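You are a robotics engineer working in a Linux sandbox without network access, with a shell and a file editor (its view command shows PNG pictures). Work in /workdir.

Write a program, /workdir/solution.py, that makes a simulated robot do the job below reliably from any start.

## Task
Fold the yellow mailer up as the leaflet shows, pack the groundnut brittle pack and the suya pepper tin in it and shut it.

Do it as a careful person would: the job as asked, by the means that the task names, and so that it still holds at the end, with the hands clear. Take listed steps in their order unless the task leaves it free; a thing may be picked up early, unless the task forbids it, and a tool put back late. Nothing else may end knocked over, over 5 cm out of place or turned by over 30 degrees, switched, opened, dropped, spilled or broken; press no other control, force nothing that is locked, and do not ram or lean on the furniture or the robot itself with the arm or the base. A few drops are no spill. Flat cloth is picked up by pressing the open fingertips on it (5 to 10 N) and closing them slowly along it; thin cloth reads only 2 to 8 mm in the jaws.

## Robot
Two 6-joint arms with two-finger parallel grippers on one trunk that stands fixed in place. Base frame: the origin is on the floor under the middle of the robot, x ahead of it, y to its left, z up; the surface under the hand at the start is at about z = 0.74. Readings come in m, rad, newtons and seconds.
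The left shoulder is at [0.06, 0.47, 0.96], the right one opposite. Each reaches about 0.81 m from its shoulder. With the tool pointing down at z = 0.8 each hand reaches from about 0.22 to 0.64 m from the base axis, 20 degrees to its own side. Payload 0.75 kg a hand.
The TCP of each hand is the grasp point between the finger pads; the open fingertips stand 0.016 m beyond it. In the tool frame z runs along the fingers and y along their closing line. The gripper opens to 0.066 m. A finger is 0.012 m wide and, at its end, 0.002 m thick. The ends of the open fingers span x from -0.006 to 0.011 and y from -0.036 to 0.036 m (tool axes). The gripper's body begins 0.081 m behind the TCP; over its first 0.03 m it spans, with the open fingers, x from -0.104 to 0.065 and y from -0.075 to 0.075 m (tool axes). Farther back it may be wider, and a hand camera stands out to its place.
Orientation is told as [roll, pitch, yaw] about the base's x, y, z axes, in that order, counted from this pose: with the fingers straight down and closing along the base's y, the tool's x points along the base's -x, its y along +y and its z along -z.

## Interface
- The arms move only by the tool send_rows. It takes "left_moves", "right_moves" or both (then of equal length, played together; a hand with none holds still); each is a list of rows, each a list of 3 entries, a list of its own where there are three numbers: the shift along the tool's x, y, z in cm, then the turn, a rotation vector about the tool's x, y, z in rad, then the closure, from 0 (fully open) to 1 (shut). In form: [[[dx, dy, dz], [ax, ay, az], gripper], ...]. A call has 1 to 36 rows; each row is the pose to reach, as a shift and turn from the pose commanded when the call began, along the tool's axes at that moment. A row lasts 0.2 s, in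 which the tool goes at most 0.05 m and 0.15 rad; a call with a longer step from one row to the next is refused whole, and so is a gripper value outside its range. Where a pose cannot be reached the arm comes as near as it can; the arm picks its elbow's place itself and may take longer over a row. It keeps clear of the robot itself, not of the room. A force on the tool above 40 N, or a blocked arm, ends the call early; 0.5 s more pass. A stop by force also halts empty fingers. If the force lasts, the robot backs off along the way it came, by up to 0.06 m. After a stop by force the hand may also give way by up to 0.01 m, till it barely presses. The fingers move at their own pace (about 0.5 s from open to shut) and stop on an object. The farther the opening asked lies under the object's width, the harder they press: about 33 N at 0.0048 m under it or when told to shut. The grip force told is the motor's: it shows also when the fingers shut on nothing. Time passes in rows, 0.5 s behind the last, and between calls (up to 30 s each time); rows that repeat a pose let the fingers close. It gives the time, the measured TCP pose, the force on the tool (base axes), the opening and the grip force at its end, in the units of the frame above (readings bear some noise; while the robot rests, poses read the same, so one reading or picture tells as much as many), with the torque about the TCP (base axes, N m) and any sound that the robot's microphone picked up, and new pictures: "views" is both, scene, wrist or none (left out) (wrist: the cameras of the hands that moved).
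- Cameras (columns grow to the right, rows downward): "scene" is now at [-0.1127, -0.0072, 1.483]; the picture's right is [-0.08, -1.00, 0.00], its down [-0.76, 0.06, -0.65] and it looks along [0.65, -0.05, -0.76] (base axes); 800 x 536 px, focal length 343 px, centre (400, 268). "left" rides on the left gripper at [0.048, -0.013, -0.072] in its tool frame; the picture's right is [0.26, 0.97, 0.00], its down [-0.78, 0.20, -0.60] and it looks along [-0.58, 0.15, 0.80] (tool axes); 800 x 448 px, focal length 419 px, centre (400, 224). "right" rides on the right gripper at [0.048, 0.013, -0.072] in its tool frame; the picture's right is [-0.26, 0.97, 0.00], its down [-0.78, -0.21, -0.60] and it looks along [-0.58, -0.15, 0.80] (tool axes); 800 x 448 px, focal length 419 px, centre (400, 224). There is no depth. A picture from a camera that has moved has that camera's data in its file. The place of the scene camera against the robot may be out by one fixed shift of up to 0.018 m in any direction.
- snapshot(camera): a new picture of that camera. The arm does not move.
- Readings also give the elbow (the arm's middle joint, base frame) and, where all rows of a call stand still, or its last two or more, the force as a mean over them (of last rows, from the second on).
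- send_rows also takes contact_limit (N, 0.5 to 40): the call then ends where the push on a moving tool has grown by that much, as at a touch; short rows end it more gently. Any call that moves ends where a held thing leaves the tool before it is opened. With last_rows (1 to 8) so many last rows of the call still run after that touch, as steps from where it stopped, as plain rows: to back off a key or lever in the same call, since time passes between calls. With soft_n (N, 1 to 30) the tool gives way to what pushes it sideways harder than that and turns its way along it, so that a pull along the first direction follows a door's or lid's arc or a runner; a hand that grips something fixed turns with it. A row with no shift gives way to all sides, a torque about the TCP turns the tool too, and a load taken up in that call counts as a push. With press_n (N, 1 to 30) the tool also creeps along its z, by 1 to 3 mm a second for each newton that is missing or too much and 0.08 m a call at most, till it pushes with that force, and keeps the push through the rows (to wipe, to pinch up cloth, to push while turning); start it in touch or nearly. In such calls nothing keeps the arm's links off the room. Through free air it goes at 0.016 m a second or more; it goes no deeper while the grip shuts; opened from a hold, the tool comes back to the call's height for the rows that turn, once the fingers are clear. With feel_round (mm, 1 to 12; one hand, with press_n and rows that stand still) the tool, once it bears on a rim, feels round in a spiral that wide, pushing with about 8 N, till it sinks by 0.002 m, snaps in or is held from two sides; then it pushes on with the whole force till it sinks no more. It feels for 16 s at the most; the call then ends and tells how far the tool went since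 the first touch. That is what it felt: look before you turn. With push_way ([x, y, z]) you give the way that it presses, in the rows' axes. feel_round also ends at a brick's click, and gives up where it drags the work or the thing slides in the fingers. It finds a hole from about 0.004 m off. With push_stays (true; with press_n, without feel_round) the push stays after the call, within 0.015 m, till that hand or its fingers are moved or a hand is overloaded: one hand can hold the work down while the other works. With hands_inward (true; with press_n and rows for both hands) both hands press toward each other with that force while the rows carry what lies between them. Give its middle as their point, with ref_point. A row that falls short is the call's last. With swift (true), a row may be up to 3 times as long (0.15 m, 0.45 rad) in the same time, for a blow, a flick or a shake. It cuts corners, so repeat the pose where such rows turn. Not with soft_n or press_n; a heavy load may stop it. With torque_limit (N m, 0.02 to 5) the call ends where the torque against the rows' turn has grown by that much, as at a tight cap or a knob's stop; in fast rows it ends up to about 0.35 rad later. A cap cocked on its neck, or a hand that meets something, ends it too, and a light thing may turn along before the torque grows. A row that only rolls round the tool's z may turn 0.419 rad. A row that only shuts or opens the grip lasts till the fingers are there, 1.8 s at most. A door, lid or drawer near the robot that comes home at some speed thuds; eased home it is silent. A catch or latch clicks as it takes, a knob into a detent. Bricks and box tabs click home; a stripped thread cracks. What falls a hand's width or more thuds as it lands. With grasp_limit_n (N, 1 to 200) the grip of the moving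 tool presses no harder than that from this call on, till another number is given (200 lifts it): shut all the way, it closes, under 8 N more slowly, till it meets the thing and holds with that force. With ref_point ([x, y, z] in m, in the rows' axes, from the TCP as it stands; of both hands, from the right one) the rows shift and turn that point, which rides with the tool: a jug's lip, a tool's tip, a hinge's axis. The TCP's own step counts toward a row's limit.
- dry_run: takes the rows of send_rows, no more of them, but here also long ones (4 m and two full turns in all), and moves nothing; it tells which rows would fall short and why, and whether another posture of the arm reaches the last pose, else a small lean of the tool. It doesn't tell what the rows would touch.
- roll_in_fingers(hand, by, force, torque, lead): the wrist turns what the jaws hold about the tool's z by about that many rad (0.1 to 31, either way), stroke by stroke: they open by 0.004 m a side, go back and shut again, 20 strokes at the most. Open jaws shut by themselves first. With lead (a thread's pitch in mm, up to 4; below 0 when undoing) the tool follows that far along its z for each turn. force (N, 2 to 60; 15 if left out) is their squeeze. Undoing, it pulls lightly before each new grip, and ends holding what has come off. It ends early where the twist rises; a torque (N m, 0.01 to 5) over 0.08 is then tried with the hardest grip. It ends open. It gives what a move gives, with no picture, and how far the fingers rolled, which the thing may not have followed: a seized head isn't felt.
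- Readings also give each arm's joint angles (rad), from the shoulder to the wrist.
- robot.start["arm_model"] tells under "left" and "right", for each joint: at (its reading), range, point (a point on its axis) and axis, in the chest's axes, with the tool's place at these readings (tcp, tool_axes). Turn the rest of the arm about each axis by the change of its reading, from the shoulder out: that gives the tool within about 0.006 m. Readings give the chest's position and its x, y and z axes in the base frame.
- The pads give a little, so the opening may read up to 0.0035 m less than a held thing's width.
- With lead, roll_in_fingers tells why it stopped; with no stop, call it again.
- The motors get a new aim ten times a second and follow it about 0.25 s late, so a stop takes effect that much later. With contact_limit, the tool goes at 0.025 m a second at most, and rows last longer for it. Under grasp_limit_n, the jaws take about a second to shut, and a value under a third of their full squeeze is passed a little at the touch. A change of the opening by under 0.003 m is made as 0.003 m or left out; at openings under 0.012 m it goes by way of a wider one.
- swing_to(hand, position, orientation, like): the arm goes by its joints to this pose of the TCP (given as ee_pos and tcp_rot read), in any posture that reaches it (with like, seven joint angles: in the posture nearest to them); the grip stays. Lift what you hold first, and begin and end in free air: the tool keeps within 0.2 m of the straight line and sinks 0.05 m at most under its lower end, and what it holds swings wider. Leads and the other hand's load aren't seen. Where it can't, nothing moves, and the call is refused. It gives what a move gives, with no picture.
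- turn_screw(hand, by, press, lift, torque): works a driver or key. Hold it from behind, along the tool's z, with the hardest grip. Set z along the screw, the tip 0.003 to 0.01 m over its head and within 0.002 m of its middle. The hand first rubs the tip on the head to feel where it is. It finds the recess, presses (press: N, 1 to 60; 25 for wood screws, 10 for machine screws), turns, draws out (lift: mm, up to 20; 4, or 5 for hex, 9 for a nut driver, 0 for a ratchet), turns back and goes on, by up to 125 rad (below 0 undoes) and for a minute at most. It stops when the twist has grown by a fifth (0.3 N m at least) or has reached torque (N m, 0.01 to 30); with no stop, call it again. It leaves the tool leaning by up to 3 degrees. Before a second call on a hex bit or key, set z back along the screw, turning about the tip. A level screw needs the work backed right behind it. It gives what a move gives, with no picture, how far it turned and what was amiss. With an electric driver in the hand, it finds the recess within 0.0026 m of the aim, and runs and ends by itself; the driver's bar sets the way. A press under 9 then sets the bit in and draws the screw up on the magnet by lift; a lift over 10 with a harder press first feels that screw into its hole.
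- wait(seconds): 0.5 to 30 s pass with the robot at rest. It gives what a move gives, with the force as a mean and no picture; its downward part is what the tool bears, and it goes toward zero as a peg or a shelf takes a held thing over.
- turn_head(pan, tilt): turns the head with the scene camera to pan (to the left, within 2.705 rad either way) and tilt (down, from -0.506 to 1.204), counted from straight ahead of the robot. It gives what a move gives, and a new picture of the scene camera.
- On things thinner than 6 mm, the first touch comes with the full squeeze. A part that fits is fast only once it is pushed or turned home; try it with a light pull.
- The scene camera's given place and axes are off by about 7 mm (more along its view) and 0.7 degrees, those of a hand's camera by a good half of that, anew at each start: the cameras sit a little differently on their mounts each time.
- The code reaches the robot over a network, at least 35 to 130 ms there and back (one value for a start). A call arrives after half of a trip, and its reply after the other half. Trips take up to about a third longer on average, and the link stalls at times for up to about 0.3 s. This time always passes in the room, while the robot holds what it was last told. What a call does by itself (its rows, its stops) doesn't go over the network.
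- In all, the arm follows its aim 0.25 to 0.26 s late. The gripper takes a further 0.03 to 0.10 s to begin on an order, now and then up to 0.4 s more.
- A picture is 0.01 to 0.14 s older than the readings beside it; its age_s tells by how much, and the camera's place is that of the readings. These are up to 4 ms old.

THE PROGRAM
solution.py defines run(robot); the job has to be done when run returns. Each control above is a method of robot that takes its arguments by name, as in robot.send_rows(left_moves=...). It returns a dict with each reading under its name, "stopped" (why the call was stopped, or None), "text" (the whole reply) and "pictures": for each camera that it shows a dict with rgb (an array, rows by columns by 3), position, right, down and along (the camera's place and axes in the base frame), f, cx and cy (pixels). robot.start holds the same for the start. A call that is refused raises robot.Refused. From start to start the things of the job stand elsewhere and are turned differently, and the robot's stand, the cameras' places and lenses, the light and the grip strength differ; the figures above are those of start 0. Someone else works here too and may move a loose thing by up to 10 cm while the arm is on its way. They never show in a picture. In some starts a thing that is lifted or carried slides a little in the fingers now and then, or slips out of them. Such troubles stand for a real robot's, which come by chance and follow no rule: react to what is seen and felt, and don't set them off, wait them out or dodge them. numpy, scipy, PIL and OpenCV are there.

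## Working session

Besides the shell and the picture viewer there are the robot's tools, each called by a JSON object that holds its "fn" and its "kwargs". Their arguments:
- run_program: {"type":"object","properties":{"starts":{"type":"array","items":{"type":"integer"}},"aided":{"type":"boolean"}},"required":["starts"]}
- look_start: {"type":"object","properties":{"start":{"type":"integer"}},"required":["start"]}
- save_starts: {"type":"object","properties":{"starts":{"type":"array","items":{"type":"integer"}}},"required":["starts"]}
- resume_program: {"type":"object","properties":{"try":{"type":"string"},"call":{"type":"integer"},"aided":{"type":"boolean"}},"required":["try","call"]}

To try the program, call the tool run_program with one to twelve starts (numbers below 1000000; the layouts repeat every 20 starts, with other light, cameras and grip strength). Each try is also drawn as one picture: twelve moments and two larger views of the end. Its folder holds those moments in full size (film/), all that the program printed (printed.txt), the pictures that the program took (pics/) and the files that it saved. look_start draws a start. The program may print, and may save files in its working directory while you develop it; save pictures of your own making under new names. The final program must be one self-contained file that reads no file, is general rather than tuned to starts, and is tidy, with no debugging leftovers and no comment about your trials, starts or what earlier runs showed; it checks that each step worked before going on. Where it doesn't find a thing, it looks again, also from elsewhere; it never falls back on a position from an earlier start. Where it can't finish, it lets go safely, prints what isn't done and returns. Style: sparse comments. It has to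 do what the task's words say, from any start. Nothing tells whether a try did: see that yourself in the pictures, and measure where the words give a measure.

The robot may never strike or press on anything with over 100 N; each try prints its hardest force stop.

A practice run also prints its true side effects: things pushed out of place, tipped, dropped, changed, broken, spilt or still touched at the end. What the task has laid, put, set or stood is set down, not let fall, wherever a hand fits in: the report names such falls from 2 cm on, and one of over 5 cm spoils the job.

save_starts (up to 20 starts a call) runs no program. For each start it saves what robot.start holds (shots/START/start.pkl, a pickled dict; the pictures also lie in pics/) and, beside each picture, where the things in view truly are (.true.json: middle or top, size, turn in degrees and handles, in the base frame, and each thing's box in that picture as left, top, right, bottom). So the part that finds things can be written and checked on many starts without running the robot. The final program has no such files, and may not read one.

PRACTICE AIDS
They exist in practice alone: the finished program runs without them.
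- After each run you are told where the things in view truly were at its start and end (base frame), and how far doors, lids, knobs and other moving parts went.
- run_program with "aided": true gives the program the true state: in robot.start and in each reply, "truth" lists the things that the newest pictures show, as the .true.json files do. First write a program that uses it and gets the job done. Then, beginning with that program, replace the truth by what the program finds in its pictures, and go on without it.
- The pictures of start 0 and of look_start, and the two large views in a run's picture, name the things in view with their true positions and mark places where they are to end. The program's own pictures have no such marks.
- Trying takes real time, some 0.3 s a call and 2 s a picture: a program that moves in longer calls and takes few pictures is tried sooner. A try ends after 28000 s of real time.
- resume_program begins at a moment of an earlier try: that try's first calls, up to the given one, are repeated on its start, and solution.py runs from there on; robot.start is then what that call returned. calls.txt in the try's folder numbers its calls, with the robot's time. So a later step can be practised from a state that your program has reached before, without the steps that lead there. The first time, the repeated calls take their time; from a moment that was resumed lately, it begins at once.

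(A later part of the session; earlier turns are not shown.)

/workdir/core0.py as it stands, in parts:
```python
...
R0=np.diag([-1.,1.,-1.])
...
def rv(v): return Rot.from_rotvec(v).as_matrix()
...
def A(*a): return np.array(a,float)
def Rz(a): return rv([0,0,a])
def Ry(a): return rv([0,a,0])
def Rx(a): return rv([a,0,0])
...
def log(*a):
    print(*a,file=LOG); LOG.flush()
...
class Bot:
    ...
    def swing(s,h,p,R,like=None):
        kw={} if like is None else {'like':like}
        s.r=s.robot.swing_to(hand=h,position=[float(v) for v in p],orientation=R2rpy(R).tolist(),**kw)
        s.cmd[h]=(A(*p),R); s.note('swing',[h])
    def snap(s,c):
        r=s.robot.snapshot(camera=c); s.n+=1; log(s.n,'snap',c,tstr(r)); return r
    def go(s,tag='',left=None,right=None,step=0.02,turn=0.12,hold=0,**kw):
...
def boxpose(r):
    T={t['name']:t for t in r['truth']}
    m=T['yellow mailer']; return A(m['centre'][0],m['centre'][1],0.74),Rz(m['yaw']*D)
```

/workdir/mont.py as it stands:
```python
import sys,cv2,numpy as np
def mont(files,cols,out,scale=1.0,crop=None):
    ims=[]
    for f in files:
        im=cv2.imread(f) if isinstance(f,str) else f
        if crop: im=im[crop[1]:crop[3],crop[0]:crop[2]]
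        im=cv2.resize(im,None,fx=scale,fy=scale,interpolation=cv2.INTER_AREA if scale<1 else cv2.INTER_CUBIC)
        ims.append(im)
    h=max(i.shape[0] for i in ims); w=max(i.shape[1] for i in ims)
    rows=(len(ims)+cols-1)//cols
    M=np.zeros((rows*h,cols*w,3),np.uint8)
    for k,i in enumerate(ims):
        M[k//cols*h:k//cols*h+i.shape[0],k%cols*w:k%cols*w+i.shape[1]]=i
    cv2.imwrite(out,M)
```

```bash
cd /workdir; ls runs/003_start6; grep -v "^      " runs/003_start6/log.txt | cut -c1-330; python3 -c "
from mont import *
import pickle
P=pickle.load(open('runs/003_start6/grip.pkl','rb'))
mont([p[0]['rgb'][:,:,::-1].copy() for p in P],2,'m1.png',1.0)
"
```

```text
calls.txt
film
film.png
grip.pkl
log.txt
pics
printed.txt
solution.py
1 swing t=1.3 | R p[418.1, -103.3, 922.4] e[-1.9, -3.3, -7.6] r[-0.7, 0.5, 0.3] F[-6.9, -6.9, -2.4] w66.0  
2 open t=2.0 | R p[418.4, -103.0, 922.6] e[-1.6, -3.0, -7.4] r[-0.7, 0.5, 0.3] F[-6.5, -6.8, -1.2] w66.0  
3 swing t=5.0 | L p[417.7, 72.5, 969.2] e[-2.6, -0.1, -4.3] r[0.7, 0.4, -0.6] F[-1.6, 1.3, 2.6] w66.0  
4 swing t=5.7 | R p[418.5, -102.5, 922.5] e[-1.5, -2.5, -7.5] r[-0.7, 0.5, 0.3] F[-4.9, -4.6, -0.7] w66.0  
5 snap left M[0.289, 0.003, 0.741] y-95 t0 F? lfe? rfe? li? 
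6 swing t=7.2 | R p[418.0, -102.1, 922.6] e[-2.0, -2.1, -7.4] r[-0.7, 0.9, 0.0] F[-8.4, -7.3, -1.6] w66.0  
7 snap left M[0.289, 0.003, 0.741] y-95 t0 F? lfe? rfe? li? 
8 swing t=8.6 | R p[418.4, -102.5, 922.9] e[-1.6, -2.5, -7.1] r[-0.9, 0.9, -0.5] F[-6.1, -5.3, 0.6] w66.0  
9 snap left M[0.289, 0.003, 0.741] y-95 t0 F? lfe? rfe? li? 
10 swing t=10.1 | R p[418.8, -101.3, 922.5] e[-1.2, -1.3, -7.5] r[-0.6, 0.8, -0.1] F[-0.4, 1.4, 1.6] w66.0  
11 snap left M[0.289, 0.003, 0.741] y-95 t0 F? lfe? rfe? li? 
12 swing t=13.2 | R p[418.7, -101.4, 922.0] e[-1.3, -1.4, -8.0] r[-0.8, 0.8, 0.3] F[0.3, -0.5, 1.6] w66.0  
13 snap left M[0.289, 0.003, 0.741] y-95 t0 F? lfe? rfe? li? 
14 swing t=14.7 | R p[418.9, -101.4, 922.0] e[-1.1, -1.4, -8.0] r[-0.8, 0.6, 0.1] F[-0.7, -0.2, 0.2] w66.0  
15 snap left M[0.289, 0.003, 0.741] y-95 t0 F? lfe? rfe? li? 
16 swing t=16.9 | R p[348.8, -300.1, 941.6] e[-1.2, -0.1, -8.4] r[-0.8, 1.6, -0.1] F[6.9, 4.7, 0.3] w66.0  
17 swing t=19.5 | L p[349.1, 298.6, 941.7] e[-0.9, -1.4, -8.3] r[0.3, 1.0, -0.1] F[5.6, -3.8, -1.3] w66.0  
18 snap scene M[0.289, 0.003, 0.741] y-95 t0 F? B? lid? tuck? rfe? 
19 over t=23.4 | L p[284.6, 39.0, 795.0] e[-4.4, 6.0, -5.0] r[1.4, 0.6, -0.3] F[-3.1, 5.5, 1.9] w0.0  
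20 z30 t=24.8 | L p[285.4, 37.1, 765.1] e[-3.6, 4.1, -4.9] r[1.3, 0.6, -0.0] F[-2.1, 3.5, 2.7] w0.0  
21 z24 t=26.0 | L p[285.5, 36.8, 759.8] e[-3.5, 3.8, -4.2] r[1.1, 0.6, -0.0] F[-2.3, 4.0, 4.8] w0.0  
22 z20 t=27.2 | L p[286.7, 34.5, 759.4] e[-2.3, 1.5, -0.6] r[0.5, 0.3, -0.0] F[-3.1, 5.9, 10.3] w0.0  
23 z16 t=28.3 | L p[286.9, 33.2, 759.5] e[-2.1, 0.2, 3.5] r[0.1, 0.2, -0.0] F[-2.9, 5.8, 15.2] w0.0  
24 z12 t=29.5 | L p[287.6, 32.2, 759.4] e[-1.4, -0.8, 7.4] r[-0.2, 0.1, 0.1] F[-4.3, 8.9, 20.4] w0.0  
25 z8 t=30.7 | L p[288.5, 31.3, 759.5] e[-0.5, -1.7, 11.5] r[-0.6, -0.1, 0.1] F[-6.3, 11.2, 24.6] w0.0  
26 z4 t=31.9 | L p[288.9, 29.6, 759.3] e[-0.1, -3.4, 15.3] r[-1.0, -0.3, -0.0] F[-7.5, 13.2, 28.3] w0.0  
27 z0 t=33.1 | L p[290.4, 26.9, 759.2] e[1.4, -6.1, 19.2] r[-1.5, -0.5, -0.0] F[-8.5, 15.4, 33.3] w0.0  
28 z-4 t=34.1 | L p[291.1, 22.9, 760.7] e[2.1, -10.1, 24.7] r[-2.2, -0.8, 0.2] F[-8.2, 16.1, 35.3] w0.0  STOP stopped in row 3 (left hand): the force on the tool passed its limit at 42 N (the readings are from after the stop); the commanded pose is now the measured one stops so far: 1, the hardest at 42 N stopped in row 3 (left 
29 drag t=35.9 | L p[308.9, 25.6, 762.9] e[-0.1, -7.4, 26.9] r[-2.1, -0.6, 0.2] F[-3.7, 5.0, 2.4] w0.0  stops so far: 1, the hardest at 42 N
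30 drag t=37.7 | L p[328.9, 25.8, 763.7] e[-0.1, -7.2, 27.7] r[-2.1, -0.6, 0.2] F[-4.0, 5.3, 2.4] w0.0  stops so far: 1, the hardest at 42 N
31 turn t=39.3 | L p[332.0, 24.6, 759.6] e[3.0, -8.4, 23.6] r[-1.8, -0.5, 0.2] F[2.8, -3.3, 2.7] w0.0  stops so far: 1, the hardest at 42 N
32 up t=40.9 | L p[327.6, 30.0, 802.2] e[-1.4, -3.0, 12.2] r[-0.5, 0.1, -0.1] F[0.3, -0.4, -4.0] w65.7  stops so far: 1, the hardest at 42 N
33 dn t=43.1 | L p[330.6, -3.2, 772.2] e[1.6, -6.2, 27.2] r[-1.9, -0.4, -0.2] F[-4.4, 7.6, 2.2] w65.7  stops so far: 1, the hardest at 42 N
34 turn t=45.4 | L p[331.8, -3.8, 771.6] e[2.8, -6.8, 26.6] r[-1.8, -0.9, -0.0] F[-0.7, 2.1, 1.4] w65.7  stops so far: 1, the hardest at 42 N
35 drag t=48.0 | L p[332.7, -43.0, 773.5] e[3.7, -6.0, 28.5] r[-1.9, -0.9, -0.0] F[-5.6, 10.6, 1.5] w65.7  stops so far: 1, the hardest at 42 N
36 up t=49.8 | L p[329.6, -38.8, 828.0] e[0.6, -1.8, 8.0] r[-0.2, 0.1, 0.6] F[2.4, -3.9, -3.7] w65.7  stops so far: 1, the hardest at 42 N
```

View /workdir/m1.png

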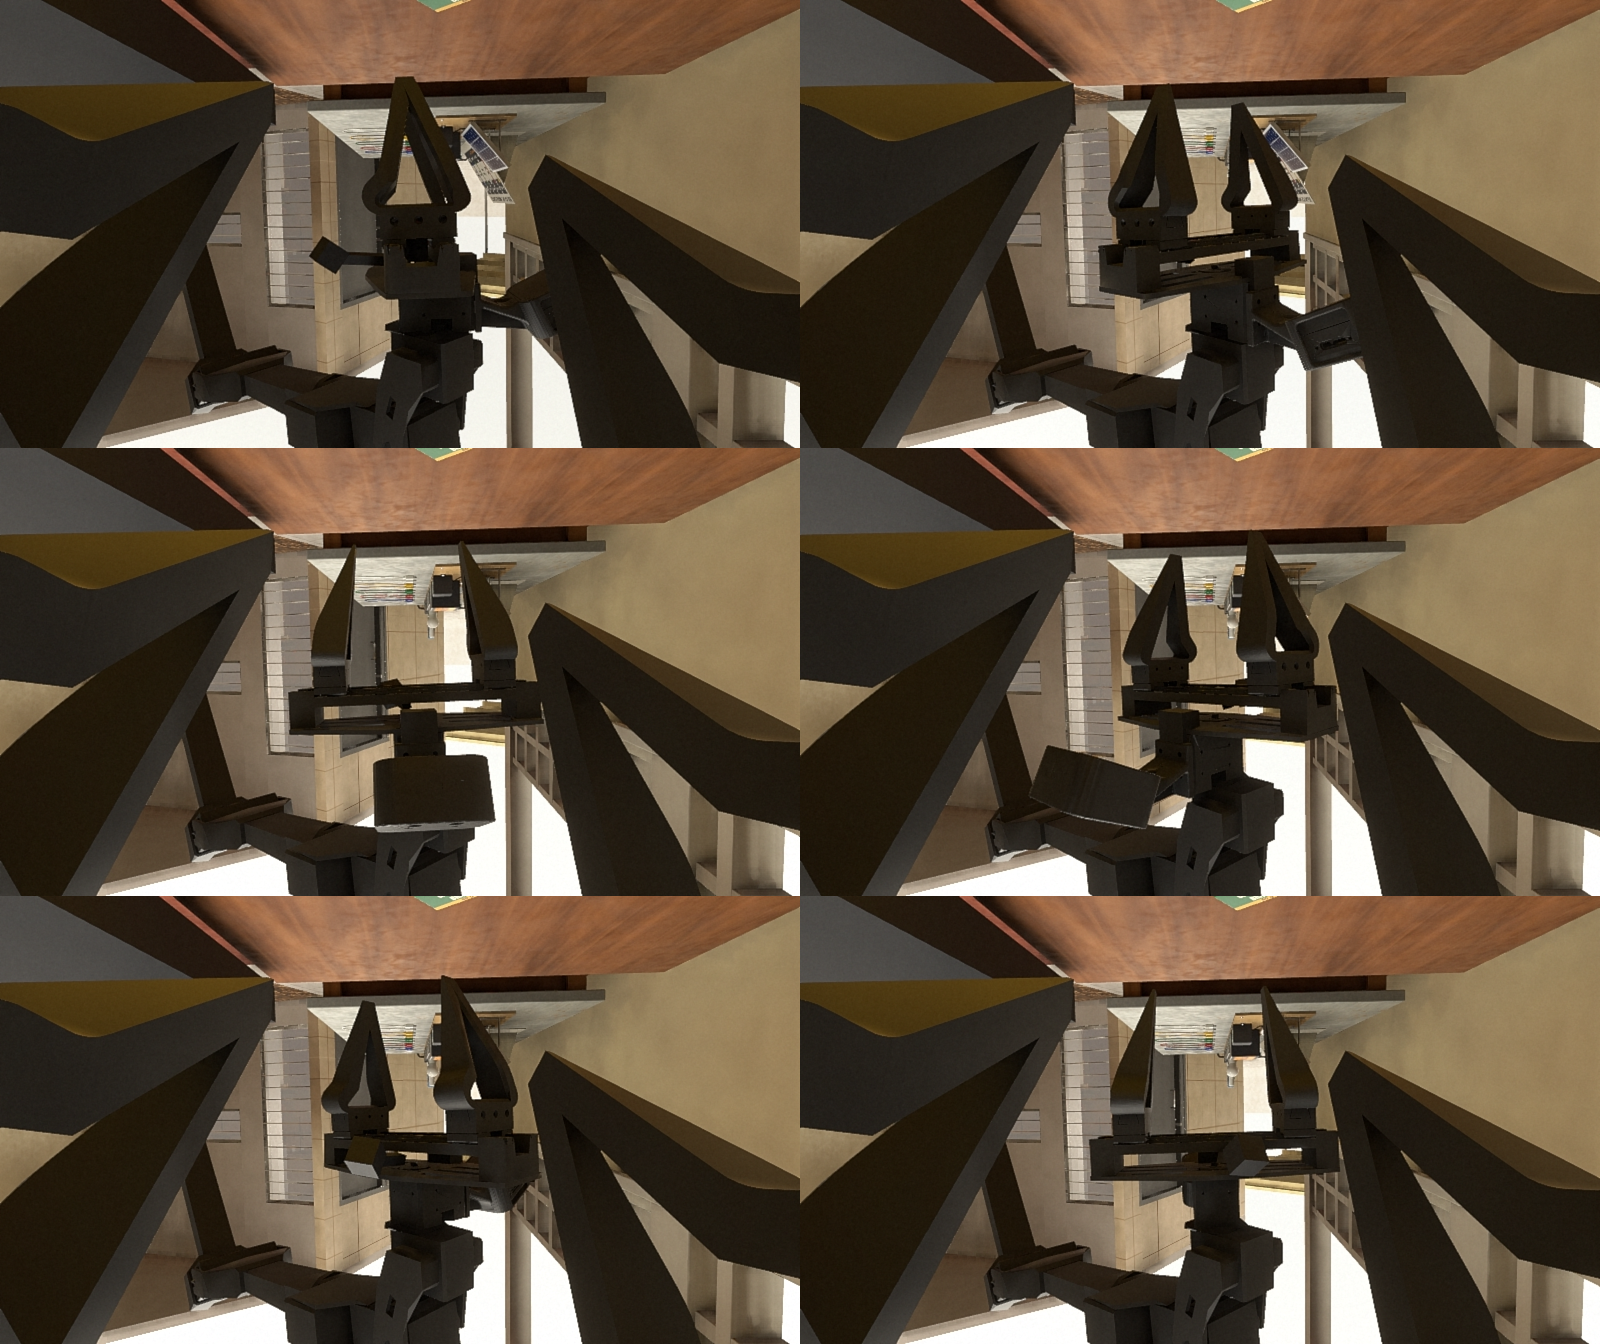

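```bash
cd /workdir; cat > exp.py <<'E'
def run(robot):
    b=Bot(robot)
    c,B=boxpose(robot.start)
    rng=np.random.default_rng(int(c[0]*1000))
    data=[]; pics=[]
    def rec(tag):
        data.append((tag,{k:v for k,v in b.r.items() if k not in('pictures','truth')},dict(b.cmd)))
    b.swing('right',A(0.36,-0.25,0.92),R0); b.swing('left',A(0.36,0.25,0.92),R0); rec('sw')
    for it in range(14):
        T={}
        for h,sg in (('left',1),('right',-1)):
            p=A(rng.uniform(0.27,0.45),sg*rng.uniform(0.12,0.26),rng.uniform(0.83,0.9))
            R=Rx(-sg*rng.uniform(0,50)*D)@Ry(rng.uniform(-35,25)*D)@Rz(rng.uniform(-100,100)*D)@R0
            T[h]=(p,R,0.)
        b.go('big',left=[T['left']],right=[T['right']]); rec('big')
        for j in range(6):
            sc=[0.003,0.008,0.02][j%3]
            U={h:(b.cmd[h][0]+rng.normal(size=3)*sc*A(1,1,0.7),rv(rng.normal(size=3)*sc*2)@b.cmd[h][1],0.) for h in T}
            b.go('small',left=[U['left']],right=[U['right']],hold=j%2); rec('small')
    b.swing('right',A(0.36,-0.35,0.95),R0); b.swing('left',A(0.36,0.35,0.95),R0)
    for h,sg in (('left',1),('right',-1)):
        for it in range(12):
            tgt=c+B@A(rng.uniform(-0.1,0.1),rng.uniform(0.0,0.15),0)
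            R=Rx(-sg*rng.uniform(-5,40)*D)@Ry(rng.uniform(-25,25)*D)@Rz(rng.uniform(-120,120)*D)@R0
            view=R@A(-0.36,-0.1*sg*-1,0.93); view/=np.linalg.norm(view)
            p=tgt-view*rng.uniform(0.22,0.34)-R@A(0.048,-0.013*sg,-0.072)
            p[2]=max(p[2],0.83); p[0]=np.clip(p[0],0.27,0.48)
            try: b.swing(h,p,R)
            except robot.Refused as e: log('ref',e); continue
            rec('swp')
            r=b.snap(h); pics.append((h,r['pictures'][h],data[-1]))
        b.swing(h,A(0.36,0.35*sg,0.95),R0)
    r=b.snap('scene'); pics.append(('scene',r['pictures']['scene'],None))
    pickle.dump((data,pics,robot.start['arm_model'],robot.start['truth']),open('id.pkl','wb'))
    robot.turn_head(pan=2.5,tilt=0)
E
cat core0.py exp.py > solution.py
```

```text
(no output)
```

{"fn": "run_program", "kwargs": {"starts": [12,17], "aided": true}}

```text
start 12: the program ran to its end; ended at 178 s after 149 calls; force stops 0; side effects: none; picture: runs/004_start12/film.png
truly, at the start (base frame, m): yellow mailer middle [0.306, 0.016, 0.741], turned -81.0 degrees; groundnut brittle pack middle [0.485, -0.273, 0.749], turned -5.0 degrees; yellow mailer inside top [0.309, 0.016, 0.743], turned -81.0 degrees; suya pepper tin middle [0.513, 0.244, 0.749], turned 33.0 degrees; yellow mailer left back ear middle [0.375, 0.15, 0.741], turned to 0.0 degrees (shut 90.0, open 0.0); yellow mailer left lid wing middle [0.467, 0.155, 0.741], turned to 0.0 degrees (shut 90.0, open 0.0); yellow mailer right outer wall middle [0.327, -0.113, 0.741], turned to -0.0 degrees (shut 90.0, open 0.0); yellow mailer left outer wall middle [0.284, 0.145, 0.741], turned to -0.0 degrees (shut 90.0, open 0.0); yellow mailer right wall top middle [0.333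, -0.149, 0.741], turned to 0.0 degrees (shut 90.0, open 0.0); yellow mailer back wall middle [0.396, 0.031, 0.741], turned to -0.0 degrees (shut 90.0, open 0.0); yellow mailer left wall top middle [0.278, 0.18, 0.741], turned to 0.0 degrees (shut 90.0, open 0.0); yellow mailer right inner wall middle [0.339, -0.184, 0.741], turned to 0.0 degrees (shut 90.0, open 0.0); yellow mailer right back ear middle [0.414, -0.089, 0.741], turned to 0.0 degrees (shut 90.0, open 0.0); yellow mailer lid middle [0.485, 0.045, 0.741], turned to -0.0 degrees (shut 90.0, open 0.0); yellow mailer left inner wall middle [0.273, 0.215, 0.741], turned to 0.0 degrees (shut 90.0, open 0.0); yellow mailer right front ear middle [0.236, -0.119, 0.741], turned to -0.0 degrees (shut 90.0, open 0.0)
truly, at the end (base frame, m): yellow mailer middle [0.306, 0.016, 0.741], turned -81.0 degrees; groundnut brittle pack middle [0.485, -0.273, 0.749], turned -5.0 degrees; suya pepper tin middle [0.513, 0.244, 0.749], turned 33.0 degrees; yellow mailer right inner wall middle [0.339, -0.184, 0.741], turned to 0.0 degrees (shut 90.0, open 0.0); yellow mailer left back ear middle [0.375, 0.15, 0.741], turned to 0.0 degrees (shut 90.0, open 0.0); yellow mailer right wall top middle [0.333, -0.149, 0.741], turned to 0.0 degrees (shut 90.0, open 0.0); yellow mailer left lid wing middle [0.467, 0.155, 0.741], turned to 0.0 degrees (shut 90.0, open 0.0); yellow mailer right outer wall middle [0.327, -0.113, 0.741], turned to -0.0 degrees (shut 90.0, open 0.0); yellow mailer right front ear middle [0.236, -0.119, 0.741], turned to -0.0 degrees (shut 90.0, open 0.0); yellow mailer right back ear middle [0.414, -0.089, 0.741], turned to 0.0 degrees (shut 90.0, open 0.0); yellow mailer right lid wing middle [0.503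, -0.064, 0.741], turned to 0.0 degrees (shut 90.0, open 0.0); yellow mailer back wall middle [0.396, 0.031, 0.741], turned to -0.0 degrees (shut 90.0, open 0.0); yellow mailer lid middle [0.485, 0.045, 0.741], turned to -0.0 degrees (shut 90.0, open 0.0); yellow mailer tuck flap middle [0.57, 0.059, 0.741], turned to -0.0 degrees (shut 90.0, open 0.0); yellow mailer front wall middle [0.216, 0.001, 0.741], turned to 0.0 degrees (shut 90.0, open 0.0); leaflet middle [0.793, 0.296, 0.873], turned -89.0 degrees
truly, parts that move: yellow mailer left back ear turns from 90 (shut) to 0 (open) degrees: 0 at the start, 0 to 0 on the way, 0 at the end; yellow mailer left lid wing turns from 90 (shut) to 0 (open) degrees: 0 at the start, 0 to 0 on the way, 0 at the end; yellow mailer right outer wall turns from 90 (shut) to 0 (open) degrees: -0 at the start, -0 to -0 on the way, -0 at the end; yellow mailer left outer wall turns from 90 (shut) to 0 (open) degrees: -0 at the start, -0 to -0 on the way, -0 at the end; yellow mailer right wall top turns from 90 (shut) to 0 (open) degrees: 0 at the start, 0 to 0 on the way, 0 at the end; yellow mailer back wall turns from 90 (shut) to 0 (open) degrees: -0 at the start, -0 to -0 on the way, -0 at the end; yellow mailer left wall top turns from 90 (shut) to 0 (open) degrees: 0 at the start, 0 to 0 on the way, 0 at the end; yellow mailer right inner wall turns from 90 (shut) to 0 (open) degrees: 0 at the start, 0 to 0 on the way, 0 at the end

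start 17: the program ran to its end; ended at 194 s after 149 calls; force stops 0; side effects: none; picture: runs/004_start17/film.png
truly, at the start (base frame, m): yellow mailer middle [0.357, -0.089, 0.741], turned -101.0 degrees; groundnut brittle pack middle [0.55, -0.298, 0.749], turned -146.0 degrees; yellow mailer inside top [0.361, -0.09, 0.743], turned -101.0 degrees; suya pepper tin middle [0.383, 0.213, 0.749], turned -62.0 degrees; yellow mailer right outer wall middle [0.332, -0.218, 0.741], turned to -0.0 degrees (shut 90.0, open 0.0); yellow mailer right wall top middle [0.325, -0.253, 0.741], turned to 0.0 degrees (shut 90.0, open 0.0); yellow mailer right back ear middle [0.422, -0.226, 0.741], turned to 0.0 degrees (shut 90.0, open 0.0); yellow mailer right inner wall middle [0.318, -0.287, 0.741], turned to 0.0 degrees (shut 90.0, open 0.0); yellow mailer right front ear middle [0.245, -0.191, 0.741], turned to -0.0 degrees (shut 90.0, open 0.0); yellow mailer left wall top middle [0.39, 0.075, 0.741], turned to 0.0 degrees (shut 90.0, open 0.0); yellow mailer left inner wall middle [0.397, 0.109, 0.741], turned to 0.0 degrees (shut 90.0, open 0.0); yellow mailer left outer wall middle [0.383, 0.039, 0.741], turned to -0.0 degrees (shut 90.0, open 0.0); yellow mailer left front ear middle [0.292, 0.047, 0.741], turned to -0.0 degrees (shut 90.0, open 0.0); yellow mailer back wall middle [0.447, -0.107, 0.741], turned to -0.0 degrees (shut 90.0, open 0.0); yellow mailer right lid wing middle [0.514, -0.233, 0.741], turned to 0.0 degrees (shut 90.0, open 0.0); yellow mailer front wall middle [0.268, -0.071, 0.741], turned to 0.0 degrees (shut 90.0, open 0.0)
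truly, at the end (base frame, m): yellow mailer middle [0.357, -0.089, 0.741], turned -101.0 degrees; groundnut brittle pack middle [0.55, -0.298, 0.749], turned -146.0 degrees; yellow mailer inside top [0.361, -0.09, 0.743], turned -101.0 degrees; yellow mailer right inner wall middle [0.318, -0.287, 0.741], turned to 0.0 degrees (shut 90.0, open 0.0); yellow mailer right wall top middle [0.325, -0.253, 0.741], turned to 0.0 degrees (shut 90.0, open 0.0); yellow mailer right outer wall middle [0.332, -0.218, 0.741], turned to -0.0 degrees (shut 90.0, open 0.0); yellow mailer right back ear middle [0.422, -0.226, 0.741], turned to 0.0 degrees (shut 90.0, open 0.0); yellow mailer right lid wing middle [0.514, -0.233, 0.741], turned to 0.0 degrees (shut 90.0, open 0.0); yellow mailer right front ear middle [0.245, -0.191, 0.741], turned to -0.0 degrees (shut 90.0, open 0.0); yellow mailer back wall middle [0.447, -0.107, 0.741], turned to -0.0 degrees (shut 90.0, open 0.0); yellow mailer left wall top middle [0.39, 0.075, 0.741], turned to 0.0 degrees (shut 90.0, open 0.0); yellow mailer lid middle [0.535, -0.124, 0.741], turned to -0.0 degrees (shut 90.0, open 0.0); yellow mailer front wall middle [0.268, -0.071, 0.741], turned to 0.0 degrees (shut 90.0, open 0.0); yellow mailer left outer wall middle [0.383, 0.039, 0.741], turned to -0.0 degrees (shut 90.0, open 0.0); yellow mailer tuck flap middle [0.62, -0.141, 0.741], turned to -0.0 degrees (shut 90.0, open 0.0); yellow mailer left back ear middle [0.469, 0.012, 0.741], turned to 0.0 degrees (shut 90.0, open 0.0)
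truly, parts that move: yellow mailer right outer wall turns from 90 (shut) to 0 (open) degrees: -0 at the start, -0 to -0 on the way, -0 at the end; yellow mailer right wall top turns from 90 (shut) to 0 (open) degrees: 0 at the start, 0 to 0 on the way, 0 at the end; yellow mailer right back ear turns from 90 (shut) to 0 (open) degrees: 0 at the start, 0 to 0 on the way, 0 at the end; yellow mailer right inner wall turns from 90 (shut) to 0 (open) degrees: 0 at the start, 0 to 0 on the way, 0 at the end; yellow mailer right front ear turns from 90 (shut) to 0 (open) degrees: -0 at the start, -0 to -0 on the way, -0 at the end; yellow mailer left wall top turns from 90 (shut) to 0 (open) degrees: 0 at the start, 0 to 0 on the way, 0 at the end; yellow mailer left inner wall turns from 90 (shut) to 0 (open) degrees: 0 at the start, 0 to 0 on the way, 0 at the end; yellow mailer left outer wall turns from 90 (shut) to 0 (open) degrees: -0 at the start, -0 to -0 on the way, -0 at the end
```

```bash
cd /workdir; ls runs; grep -E "STOP|ref|short" runs/00[45]*/log.txt | cut -c1-300 | head -20
```

```text
002_start0
003_start6
004_start12
004_start17
runs/004_start12/log.txt:ref it found no way there; nothing moved
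runs/004_start12/log.txt:ref it found no way there; nothing moved
runs/004_start12/log.txt:ref it found no way there; nothing moved
runs/004_start12/log.txt:ref it found no way there; nothing moved
runs/004_start12/log.txt:ref it found no way there; nothing moved
runs/004_start17/log.txt:3 big t=5.5 | L p[332.2, 188.3, 863.4] e[11.6, 29.8, 24.1] r[10.2, 15.4, 13.7] F[1.7, -0.5, 2.9] w66.1 | R p[333.8, -176.9, 862.1] e[11.5, -30.7, 21.8] r[-7.8, -7.5, 25.5] F[0.7, 0.8, 2.6] w66.1  left hand out of reach, approached as far as the arm can: row 10 (row 10: the a
runs/004_start17/log.txt:5 small t=7.2 | L p[329.8, 190.1, 861.5] e[0.1, 17.9, 22.0] r[10.9, 15.6, 14.4] F[2.3, -1.9, 0.4] w66.1 | R p[327.2, -169.6, 860.2] e[4.8, -33.1, 12.4] r[-8.2, -7.0, 25.2] F[3.9, 2.3, -2.5] w66.1  left hand out of reach, approached as far as the arm can: row 1 (row 1: the ar
runs/004_start17/log.txt:9 small t=11.3 | L p[310.7, 212.7, 864.6] e[6.6, 7.7, 49.5] r[10.6, 20.7, 15.8] F[3.4, -1.9, 0.4] w66.1 | R p[308.4, -163.7, 863.7] e[3.3, -44.9, 5.7] r[-7.3, -5.3, 25.5] F[3.5, 1.6, -1.5] w66.1  left hand out of reach, approached as far as the arm can: row 1 (row 1: the arm
runs/004_start17/log.txt:ref it found no way there; nothing moved
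runs/004_start17/log.txt:ref it found no way there; nothing moved
runs/004_start17/log.txt:ref it found no way there; nothing moved
runs/004_start17/log.txt:ref it found no way there; nothing moved
runs/004_start17/log.txt:ref it found no way there; nothing moved
```

```bash
cd /workdir; sed -n 5,5p runs/004_start17/log.txt | cut -c200-1200;  grep -c "out of reach" runs/004*/log.txt; python3 -c "
from mont import *
import pickle
P=pickle.load(open('runs/004_start12/id.pkl','rb'))[1]
mont([p[1]['rgb'][:,:,::-1].copy() for p in P][:20],4,'m1.png',0.55)
"
cat > kin.py <<'E'
import numpy as np,pickle
from scipy.spatial.transform import Rotation as Rot
R0=np.diag([-1.,1.,-1.])
def rpy2R(a): return Rot.from_euler('xyz',a).as_matrix()@R0
def rv(v): return Rot.from_rotvec(v).as_matrix()
def lg(R): return Rot.from_matrix(R).as_rotvec()
J=[0,1,3,4,5,6]
def fk(m,q,full=False):
    R=np.eye(3); t=np.zeros(3); P=[];X=[]
    for j,a in zip(J,q):
        ax=np.array(m['axis'][j]); ax=ax/np.linalg.norm(ax); pt=np.array(m['point'][j])
        P.append(R@pt+t+[0,0,0.96]); X.append(R@ax)
        Q=rv(ax*(a-m['at'][j])); t=R@(pt-Q@pt)+t; R=R@Q
    u,_,v=np.linalg.svd(np.array(m['tool_axes']).T)
    p=R@m['tcp']+t+[0,0,0.96]; R=R@u@v
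    return (p,R,np.array(P),np.array(X)) if full else (p,R)
def ik(m,p,R,q):
    q=np.array(q,float)
    for i in range(30):
        p1,R1,P,X=fk(m,q,True)
        e=np.r_[p-p1,lg(R@R1.T)]
        if np.abs(e).max()<1e-7: break
        Jc=np.r_[np.cross(X,p1-P).T,X.T]
        q+=np.linalg.solve(Jc.T@Jc+1e-8*np.eye(6),Jc.T@e)
    return q
E
python3 - <<'E'
import sys; sys.path.insert(0,'/workdir')
from kin import *
np.set_printoptions(precision=4,suppress=True,linewidth=200)
for s in [12,17]:
    data,pics,am,tr=pickle.load(open(f'/workdir/runs/004_start{s}/id.pkl','rb'))
    for h in ['left','right']:
        m=am[h]; E=[]
        for tag,r,cmd in data:
            q=np.array(r[h+'_joint angles'])[J]; p,R=fk(m,q)
            E.append(np.r_[(p-r[h+'_ee_pos'])*1000,lg(R@rpy2R(r[h+'_tcp_rot']).T)*57.3])
        print(s,h,np.mean(E,0),np.std(E,0))
        p,R,P,X=fk(m,np.zeros(6),True); print(p,R.round(3).tolist()); print(np.c_[P,X])
E
```

```text
t hand out of reach, approached as far as the arm can: row 10 (row 10: the arm can't take that pose from this posture; short by 0.004 m and 0.035 rad)
runs/004_start12/log.txt:0
runs/004_start17/log.txt:3
12 left [ 0.0456  0.0479 -0.0163  0.0103 -0.0078  0.0043] [0.2909 0.2675 0.3084 0.0533 0.0602 0.0533]
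[0.1194 0.47   1.7597] [[1.0, 0.001, -0.001], [-0.001, 1.0, 0.0], [0.001, -0.0, 1.0]]
[[ 0.06    0.47    0.912   0.      0.     -1.    ]
 [ 0.06    0.47    0.96   -0.      1.      0.    ]
 [ 0.1196  0.47    1.26   -0.      1.      0.    ]
 [ 0.1196  0.47    1.46    0.0001  0.     -1.    ]
 [ 0.1195  0.47    1.56   -0.0001  1.      0.    ]
 [ 0.1195  0.47    1.6647  0.0001  0.     -1.    ]]
12 right [-0.0173 -0.0377 -0.1033 -0.0062 -0.0013  0.0158] [0.3003 0.2642 0.2894 0.0603 0.0581 0.0599]
[ 0.1195 -0.47    1.7599] [[1.0, -0.001, -0.001], [0.001, 1.0, 0.0], [0.001, -0.0, 1.0]]
[[ 0.06   -0.47    0.912   0.      0.      1.    ]
 [ 0.06   -0.47    0.96    0.      1.      0.    ]
 [ 0.1195 -0.47    1.26    0.      1.      0.    ]
 [ 0.1196 -0.47    1.4601  0.      0.      1.    ]
 [ 0.1196 -0.47    1.5601  0.0001  1.      0.    ]
 [ 0.1196 -0.47    1.6649  0.0001  0.0001  1.    ]]
17 left [ 0.0193  0.0602 -0.0559  0.0111  0.0064  0.0022] [0.2425 0.2918 0.2911 0.0536 0.0571 0.0557]
[0.1196 0.47   1.7597] [[1.0, 0.001, -0.001], [-0.001, 1.0, -0.0], [0.001, 0.0, 1.0]]
[[ 0.06    0.47    0.912   0.      0.     -1.    ]
 [ 0.06    0.47    0.96   -0.0001  1.      0.    ]
 [ 0.1196  0.47    1.26   -0.0001  1.     -0.    ]
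 [ 0.1196  0.47    1.46   -0.0001 -0.     -1.    ]
 [ 0.1196  0.47    1.56   -0.0001  1.      0.    ]
 [ 0.1196  0.47    1.6647 -0.0001 -0.     -1.    ]]
17 right [-0.0044 -0.0265 -0.1011 -0.0006  0.0125  0.0027] [0.2742 0.2587 0.2737 0.0516 0.0538 0.0547]
[ 0.1195 -0.47    1.7596] [[1.0, -0.001, -0.001], [0.001, 1.0, 0.0], [0.001, -0.0, 1.0]]
[[ 0.06   -0.47    0.9119  0.      0.      1.    ]
 [ 0.06   -0.47    0.96   -0.0001  1.      0.    ]
 [ 0.1196 -0.47    1.26   -0.0001  1.      0.    ]
 [ 0.1196 -0.47    1.46    0.0001 -0.      1.    ]
 [ 0.1196 -0.47    1.5599 -0.0001  1.     -0.0001]
 [ 0.1196 -0.47    1.6646  0.0001  0.      1.    ]]
```

View /workdir/m1.png

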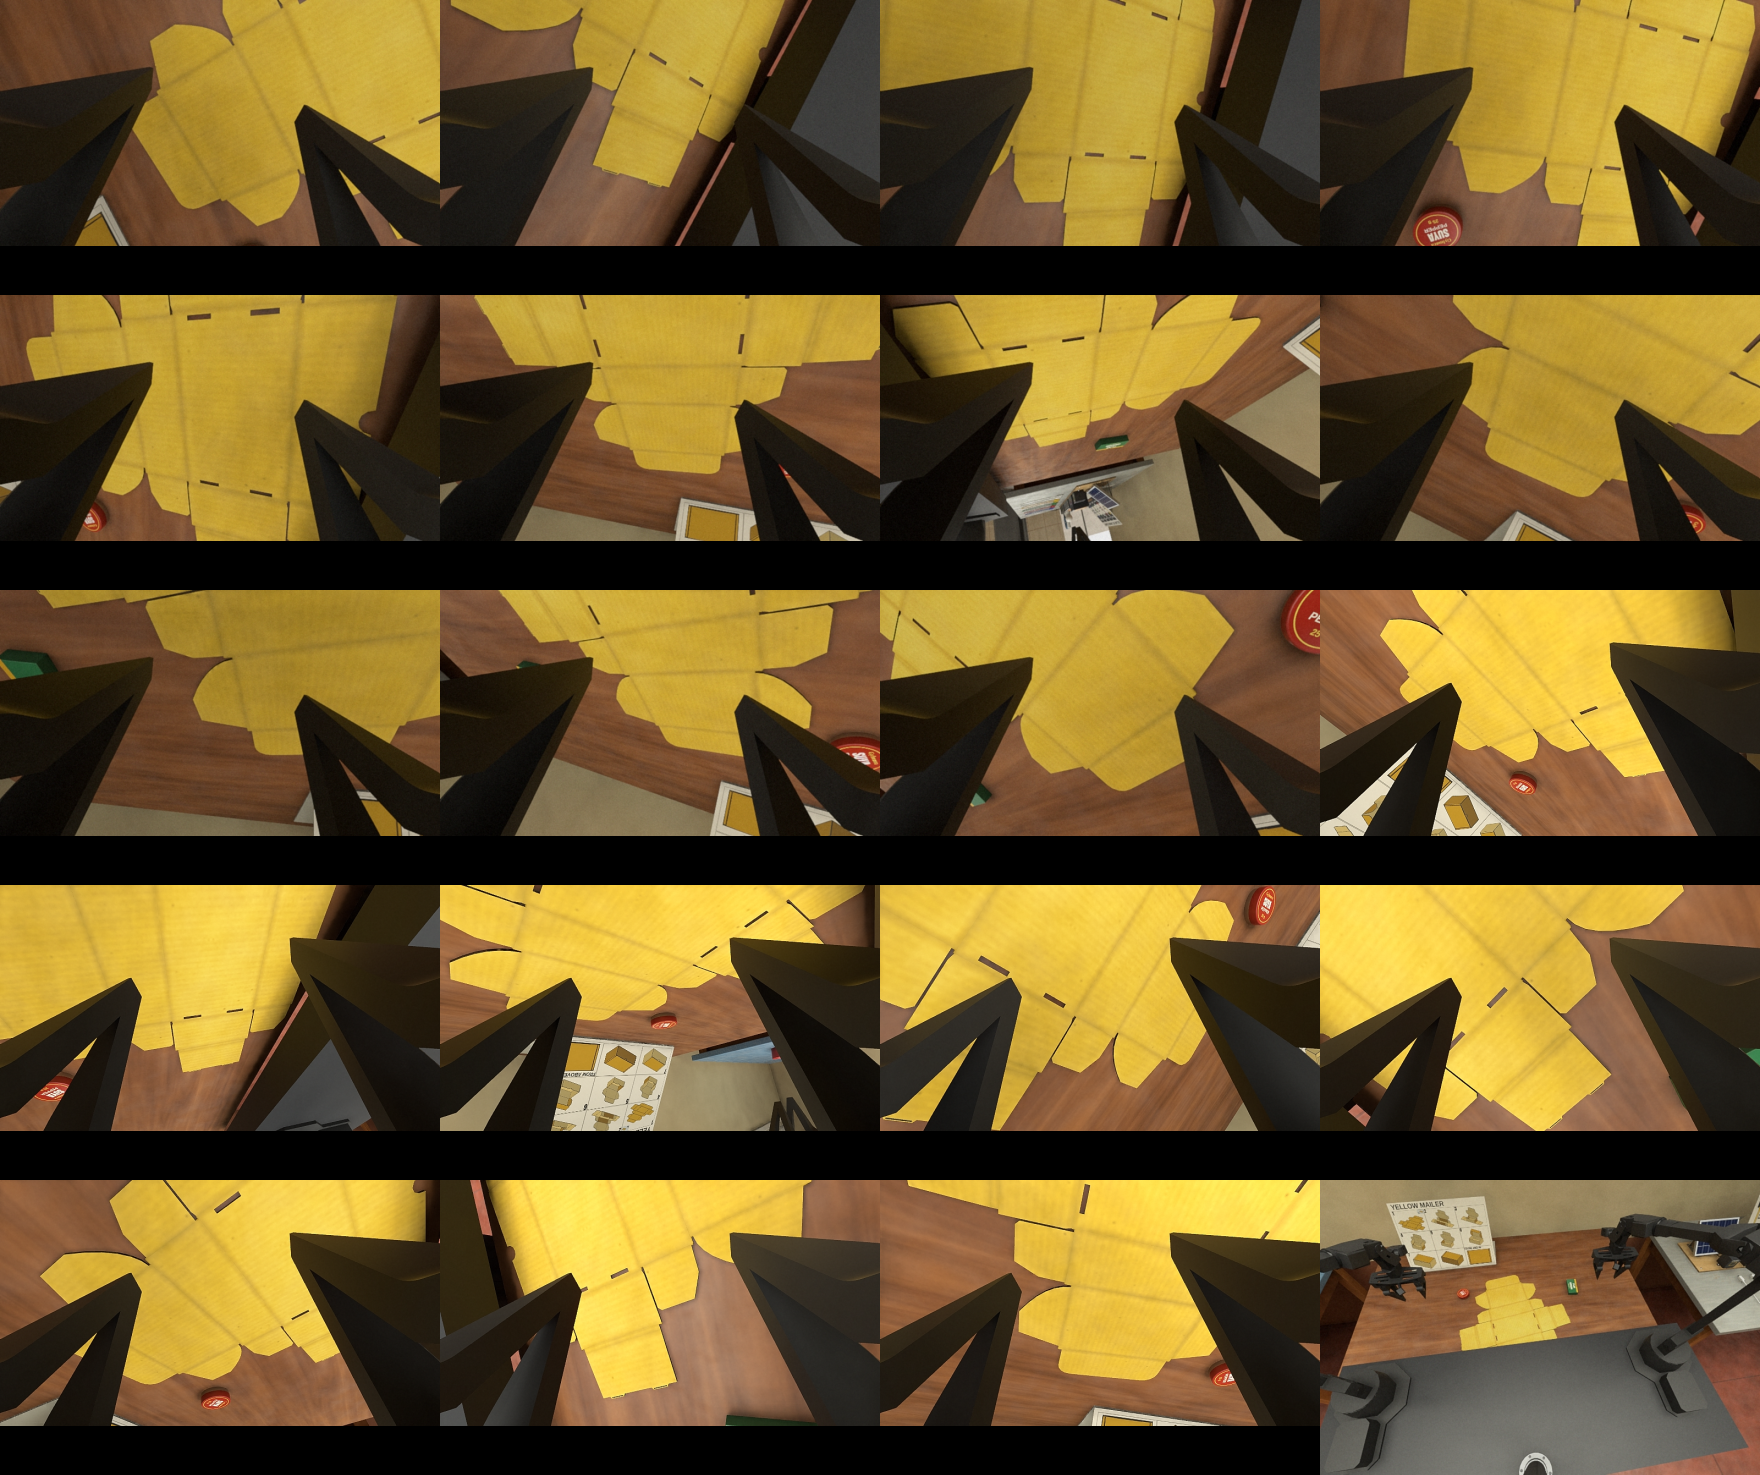

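```bash
cd /workdir; cat > fit1.py <<'E'
from kin import *
import cv2
np.set_printoptions(precision=4,suppress=True,linewidth=200)
img=np.full((4*200,6*300,3),255,np.uint8)
k=0
for s in [12,17]:
    data,pics,am,tr=pickle.load(open(f'/workdir/runs/004_start{s}/id.pkl','rb'))
    if s==17: data=[d for d in data if d[0]=='swp']+data[:1]
    for h in ['left','right']:
        m=am[h]; E=[];DQ=[];G=[];prev=None
        for tag,r,cmd in data:
            q=np.array(r[h+'_joint angles'])[J]; qc=ik(m,*cmd[h],q)
            p,R,P,X=fk(m,q,True)
            g=[[np.cross(X[j],c-P[j])[2] if j<=i else 0 for i,c in ((1,P[2]),(3,P[4]),(5,p))] for j in range(6)]
            if prev is not None: E.append(q-qc); DQ.append(qc-prev); G.append(g)
            prev=q
        E=np.array(E);DQ=np.array(DQ);G=np.array(G)
        for j in range(6):
            ok=np.abs(DQ[:,j])>0.04
            Am=np.c_[np.sign(DQ[:,j]),G[:,j]]
            if ok.sum()>4:
                x=np.linalg.lstsq(Am[ok],E[ok,j],rcond=1e-3)[0]
                print(s,h,j,x,np.std(E[ok,j]-Am[ok]@x).round(4),ok.sum())
                sag=Am[:,1:]@x[1:]
                for a,e in zip(DQ[:,j]+sag,E[:,j]-sag):
                    cv2.circle(img,(int(j*300+150+np.clip(a,-.07,.07)*2000),int(k*200+100-e*3000)),2,(0,0,0),-1)
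            cv2.line(img,(j*300+150,0),(j*300+150,800),(0,0,255)); cv2.line(img,(0,k*200+100),(1800,k*200+100),(0,0,255))
        k+=1
cv2.imwrite('m1.png',img[:400])
E
python3 fit1.py
```

```text
12 left 0 [-0.0024  0.      0.      0.    ] 0.0027 46
12 left 1 [-0.0123 -0.0132 -0.0407  0.007 ] 0.0029 44
12 left 2 [-0.008  -0.     -0.0256 -0.0037] 0.005 51
12 left 3 [-0.0028 -0.      0.     -0.0422] 0.0056 55
12 left 4 [-0.0047  0.      0.     -0.0376] 0.0049 43
12 left 5 [-0.0025  0.      0.     -0.    ] 0.0065 66
12 right 0 [-0.0021  0.      0.      0.    ] 0.0024 42
12 right 1 [-0.0126 -0.0277 -0.0155 -0.0124] 0.0024 38
12 right 2 [-0.0064 -0.     -0.0434  0.0085] 0.0051 44
12 right 3 [-0.0022  0.      0.     -0.0625] 0.0081 49
12 right 4 [-0.0042  0.      0.     -0.0074] 0.0043 42
12 right 5 [-0.0016  0.      0.      0.    ] 0.0082 59
17 left 0 [-0.0007  0.      0.      0.    ] 0.0011 8
17 left 1 [-0.0094  0.0231 -0.1917  0.127 ] 0.0072 8
17 left 2 [-0.0038  0.      0.1585 -0.1526] 0.0063 8
17 left 3 [ 0.0016  0.     -0.     -0.0966] 0.0022 7
17 left 4 [-0.0031  0.      0.     -0.0682] 0.0046 8
17 left 5 [-0.0024  0.      0.      0.    ] 0.0036 8
17 right 0 [-0.0015  0.      0.      0.    ] 0.0018 13
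17 right 1 [-0.0137  0.0452 -0.068   0.01  ] 0.0021 12
17 right 2 [-0.0104 -0.     -0.0321  0.0012] 0.0028 12
17 right 3 [-0.0034  0.      0.     -0.0633] 0.0042 13
17 right 4 [-0.0041  0.      0.     -0.0327] 0.0039 13
17 right 5 [-0.002  0.     0.     0.   ] 0.0067 13
```

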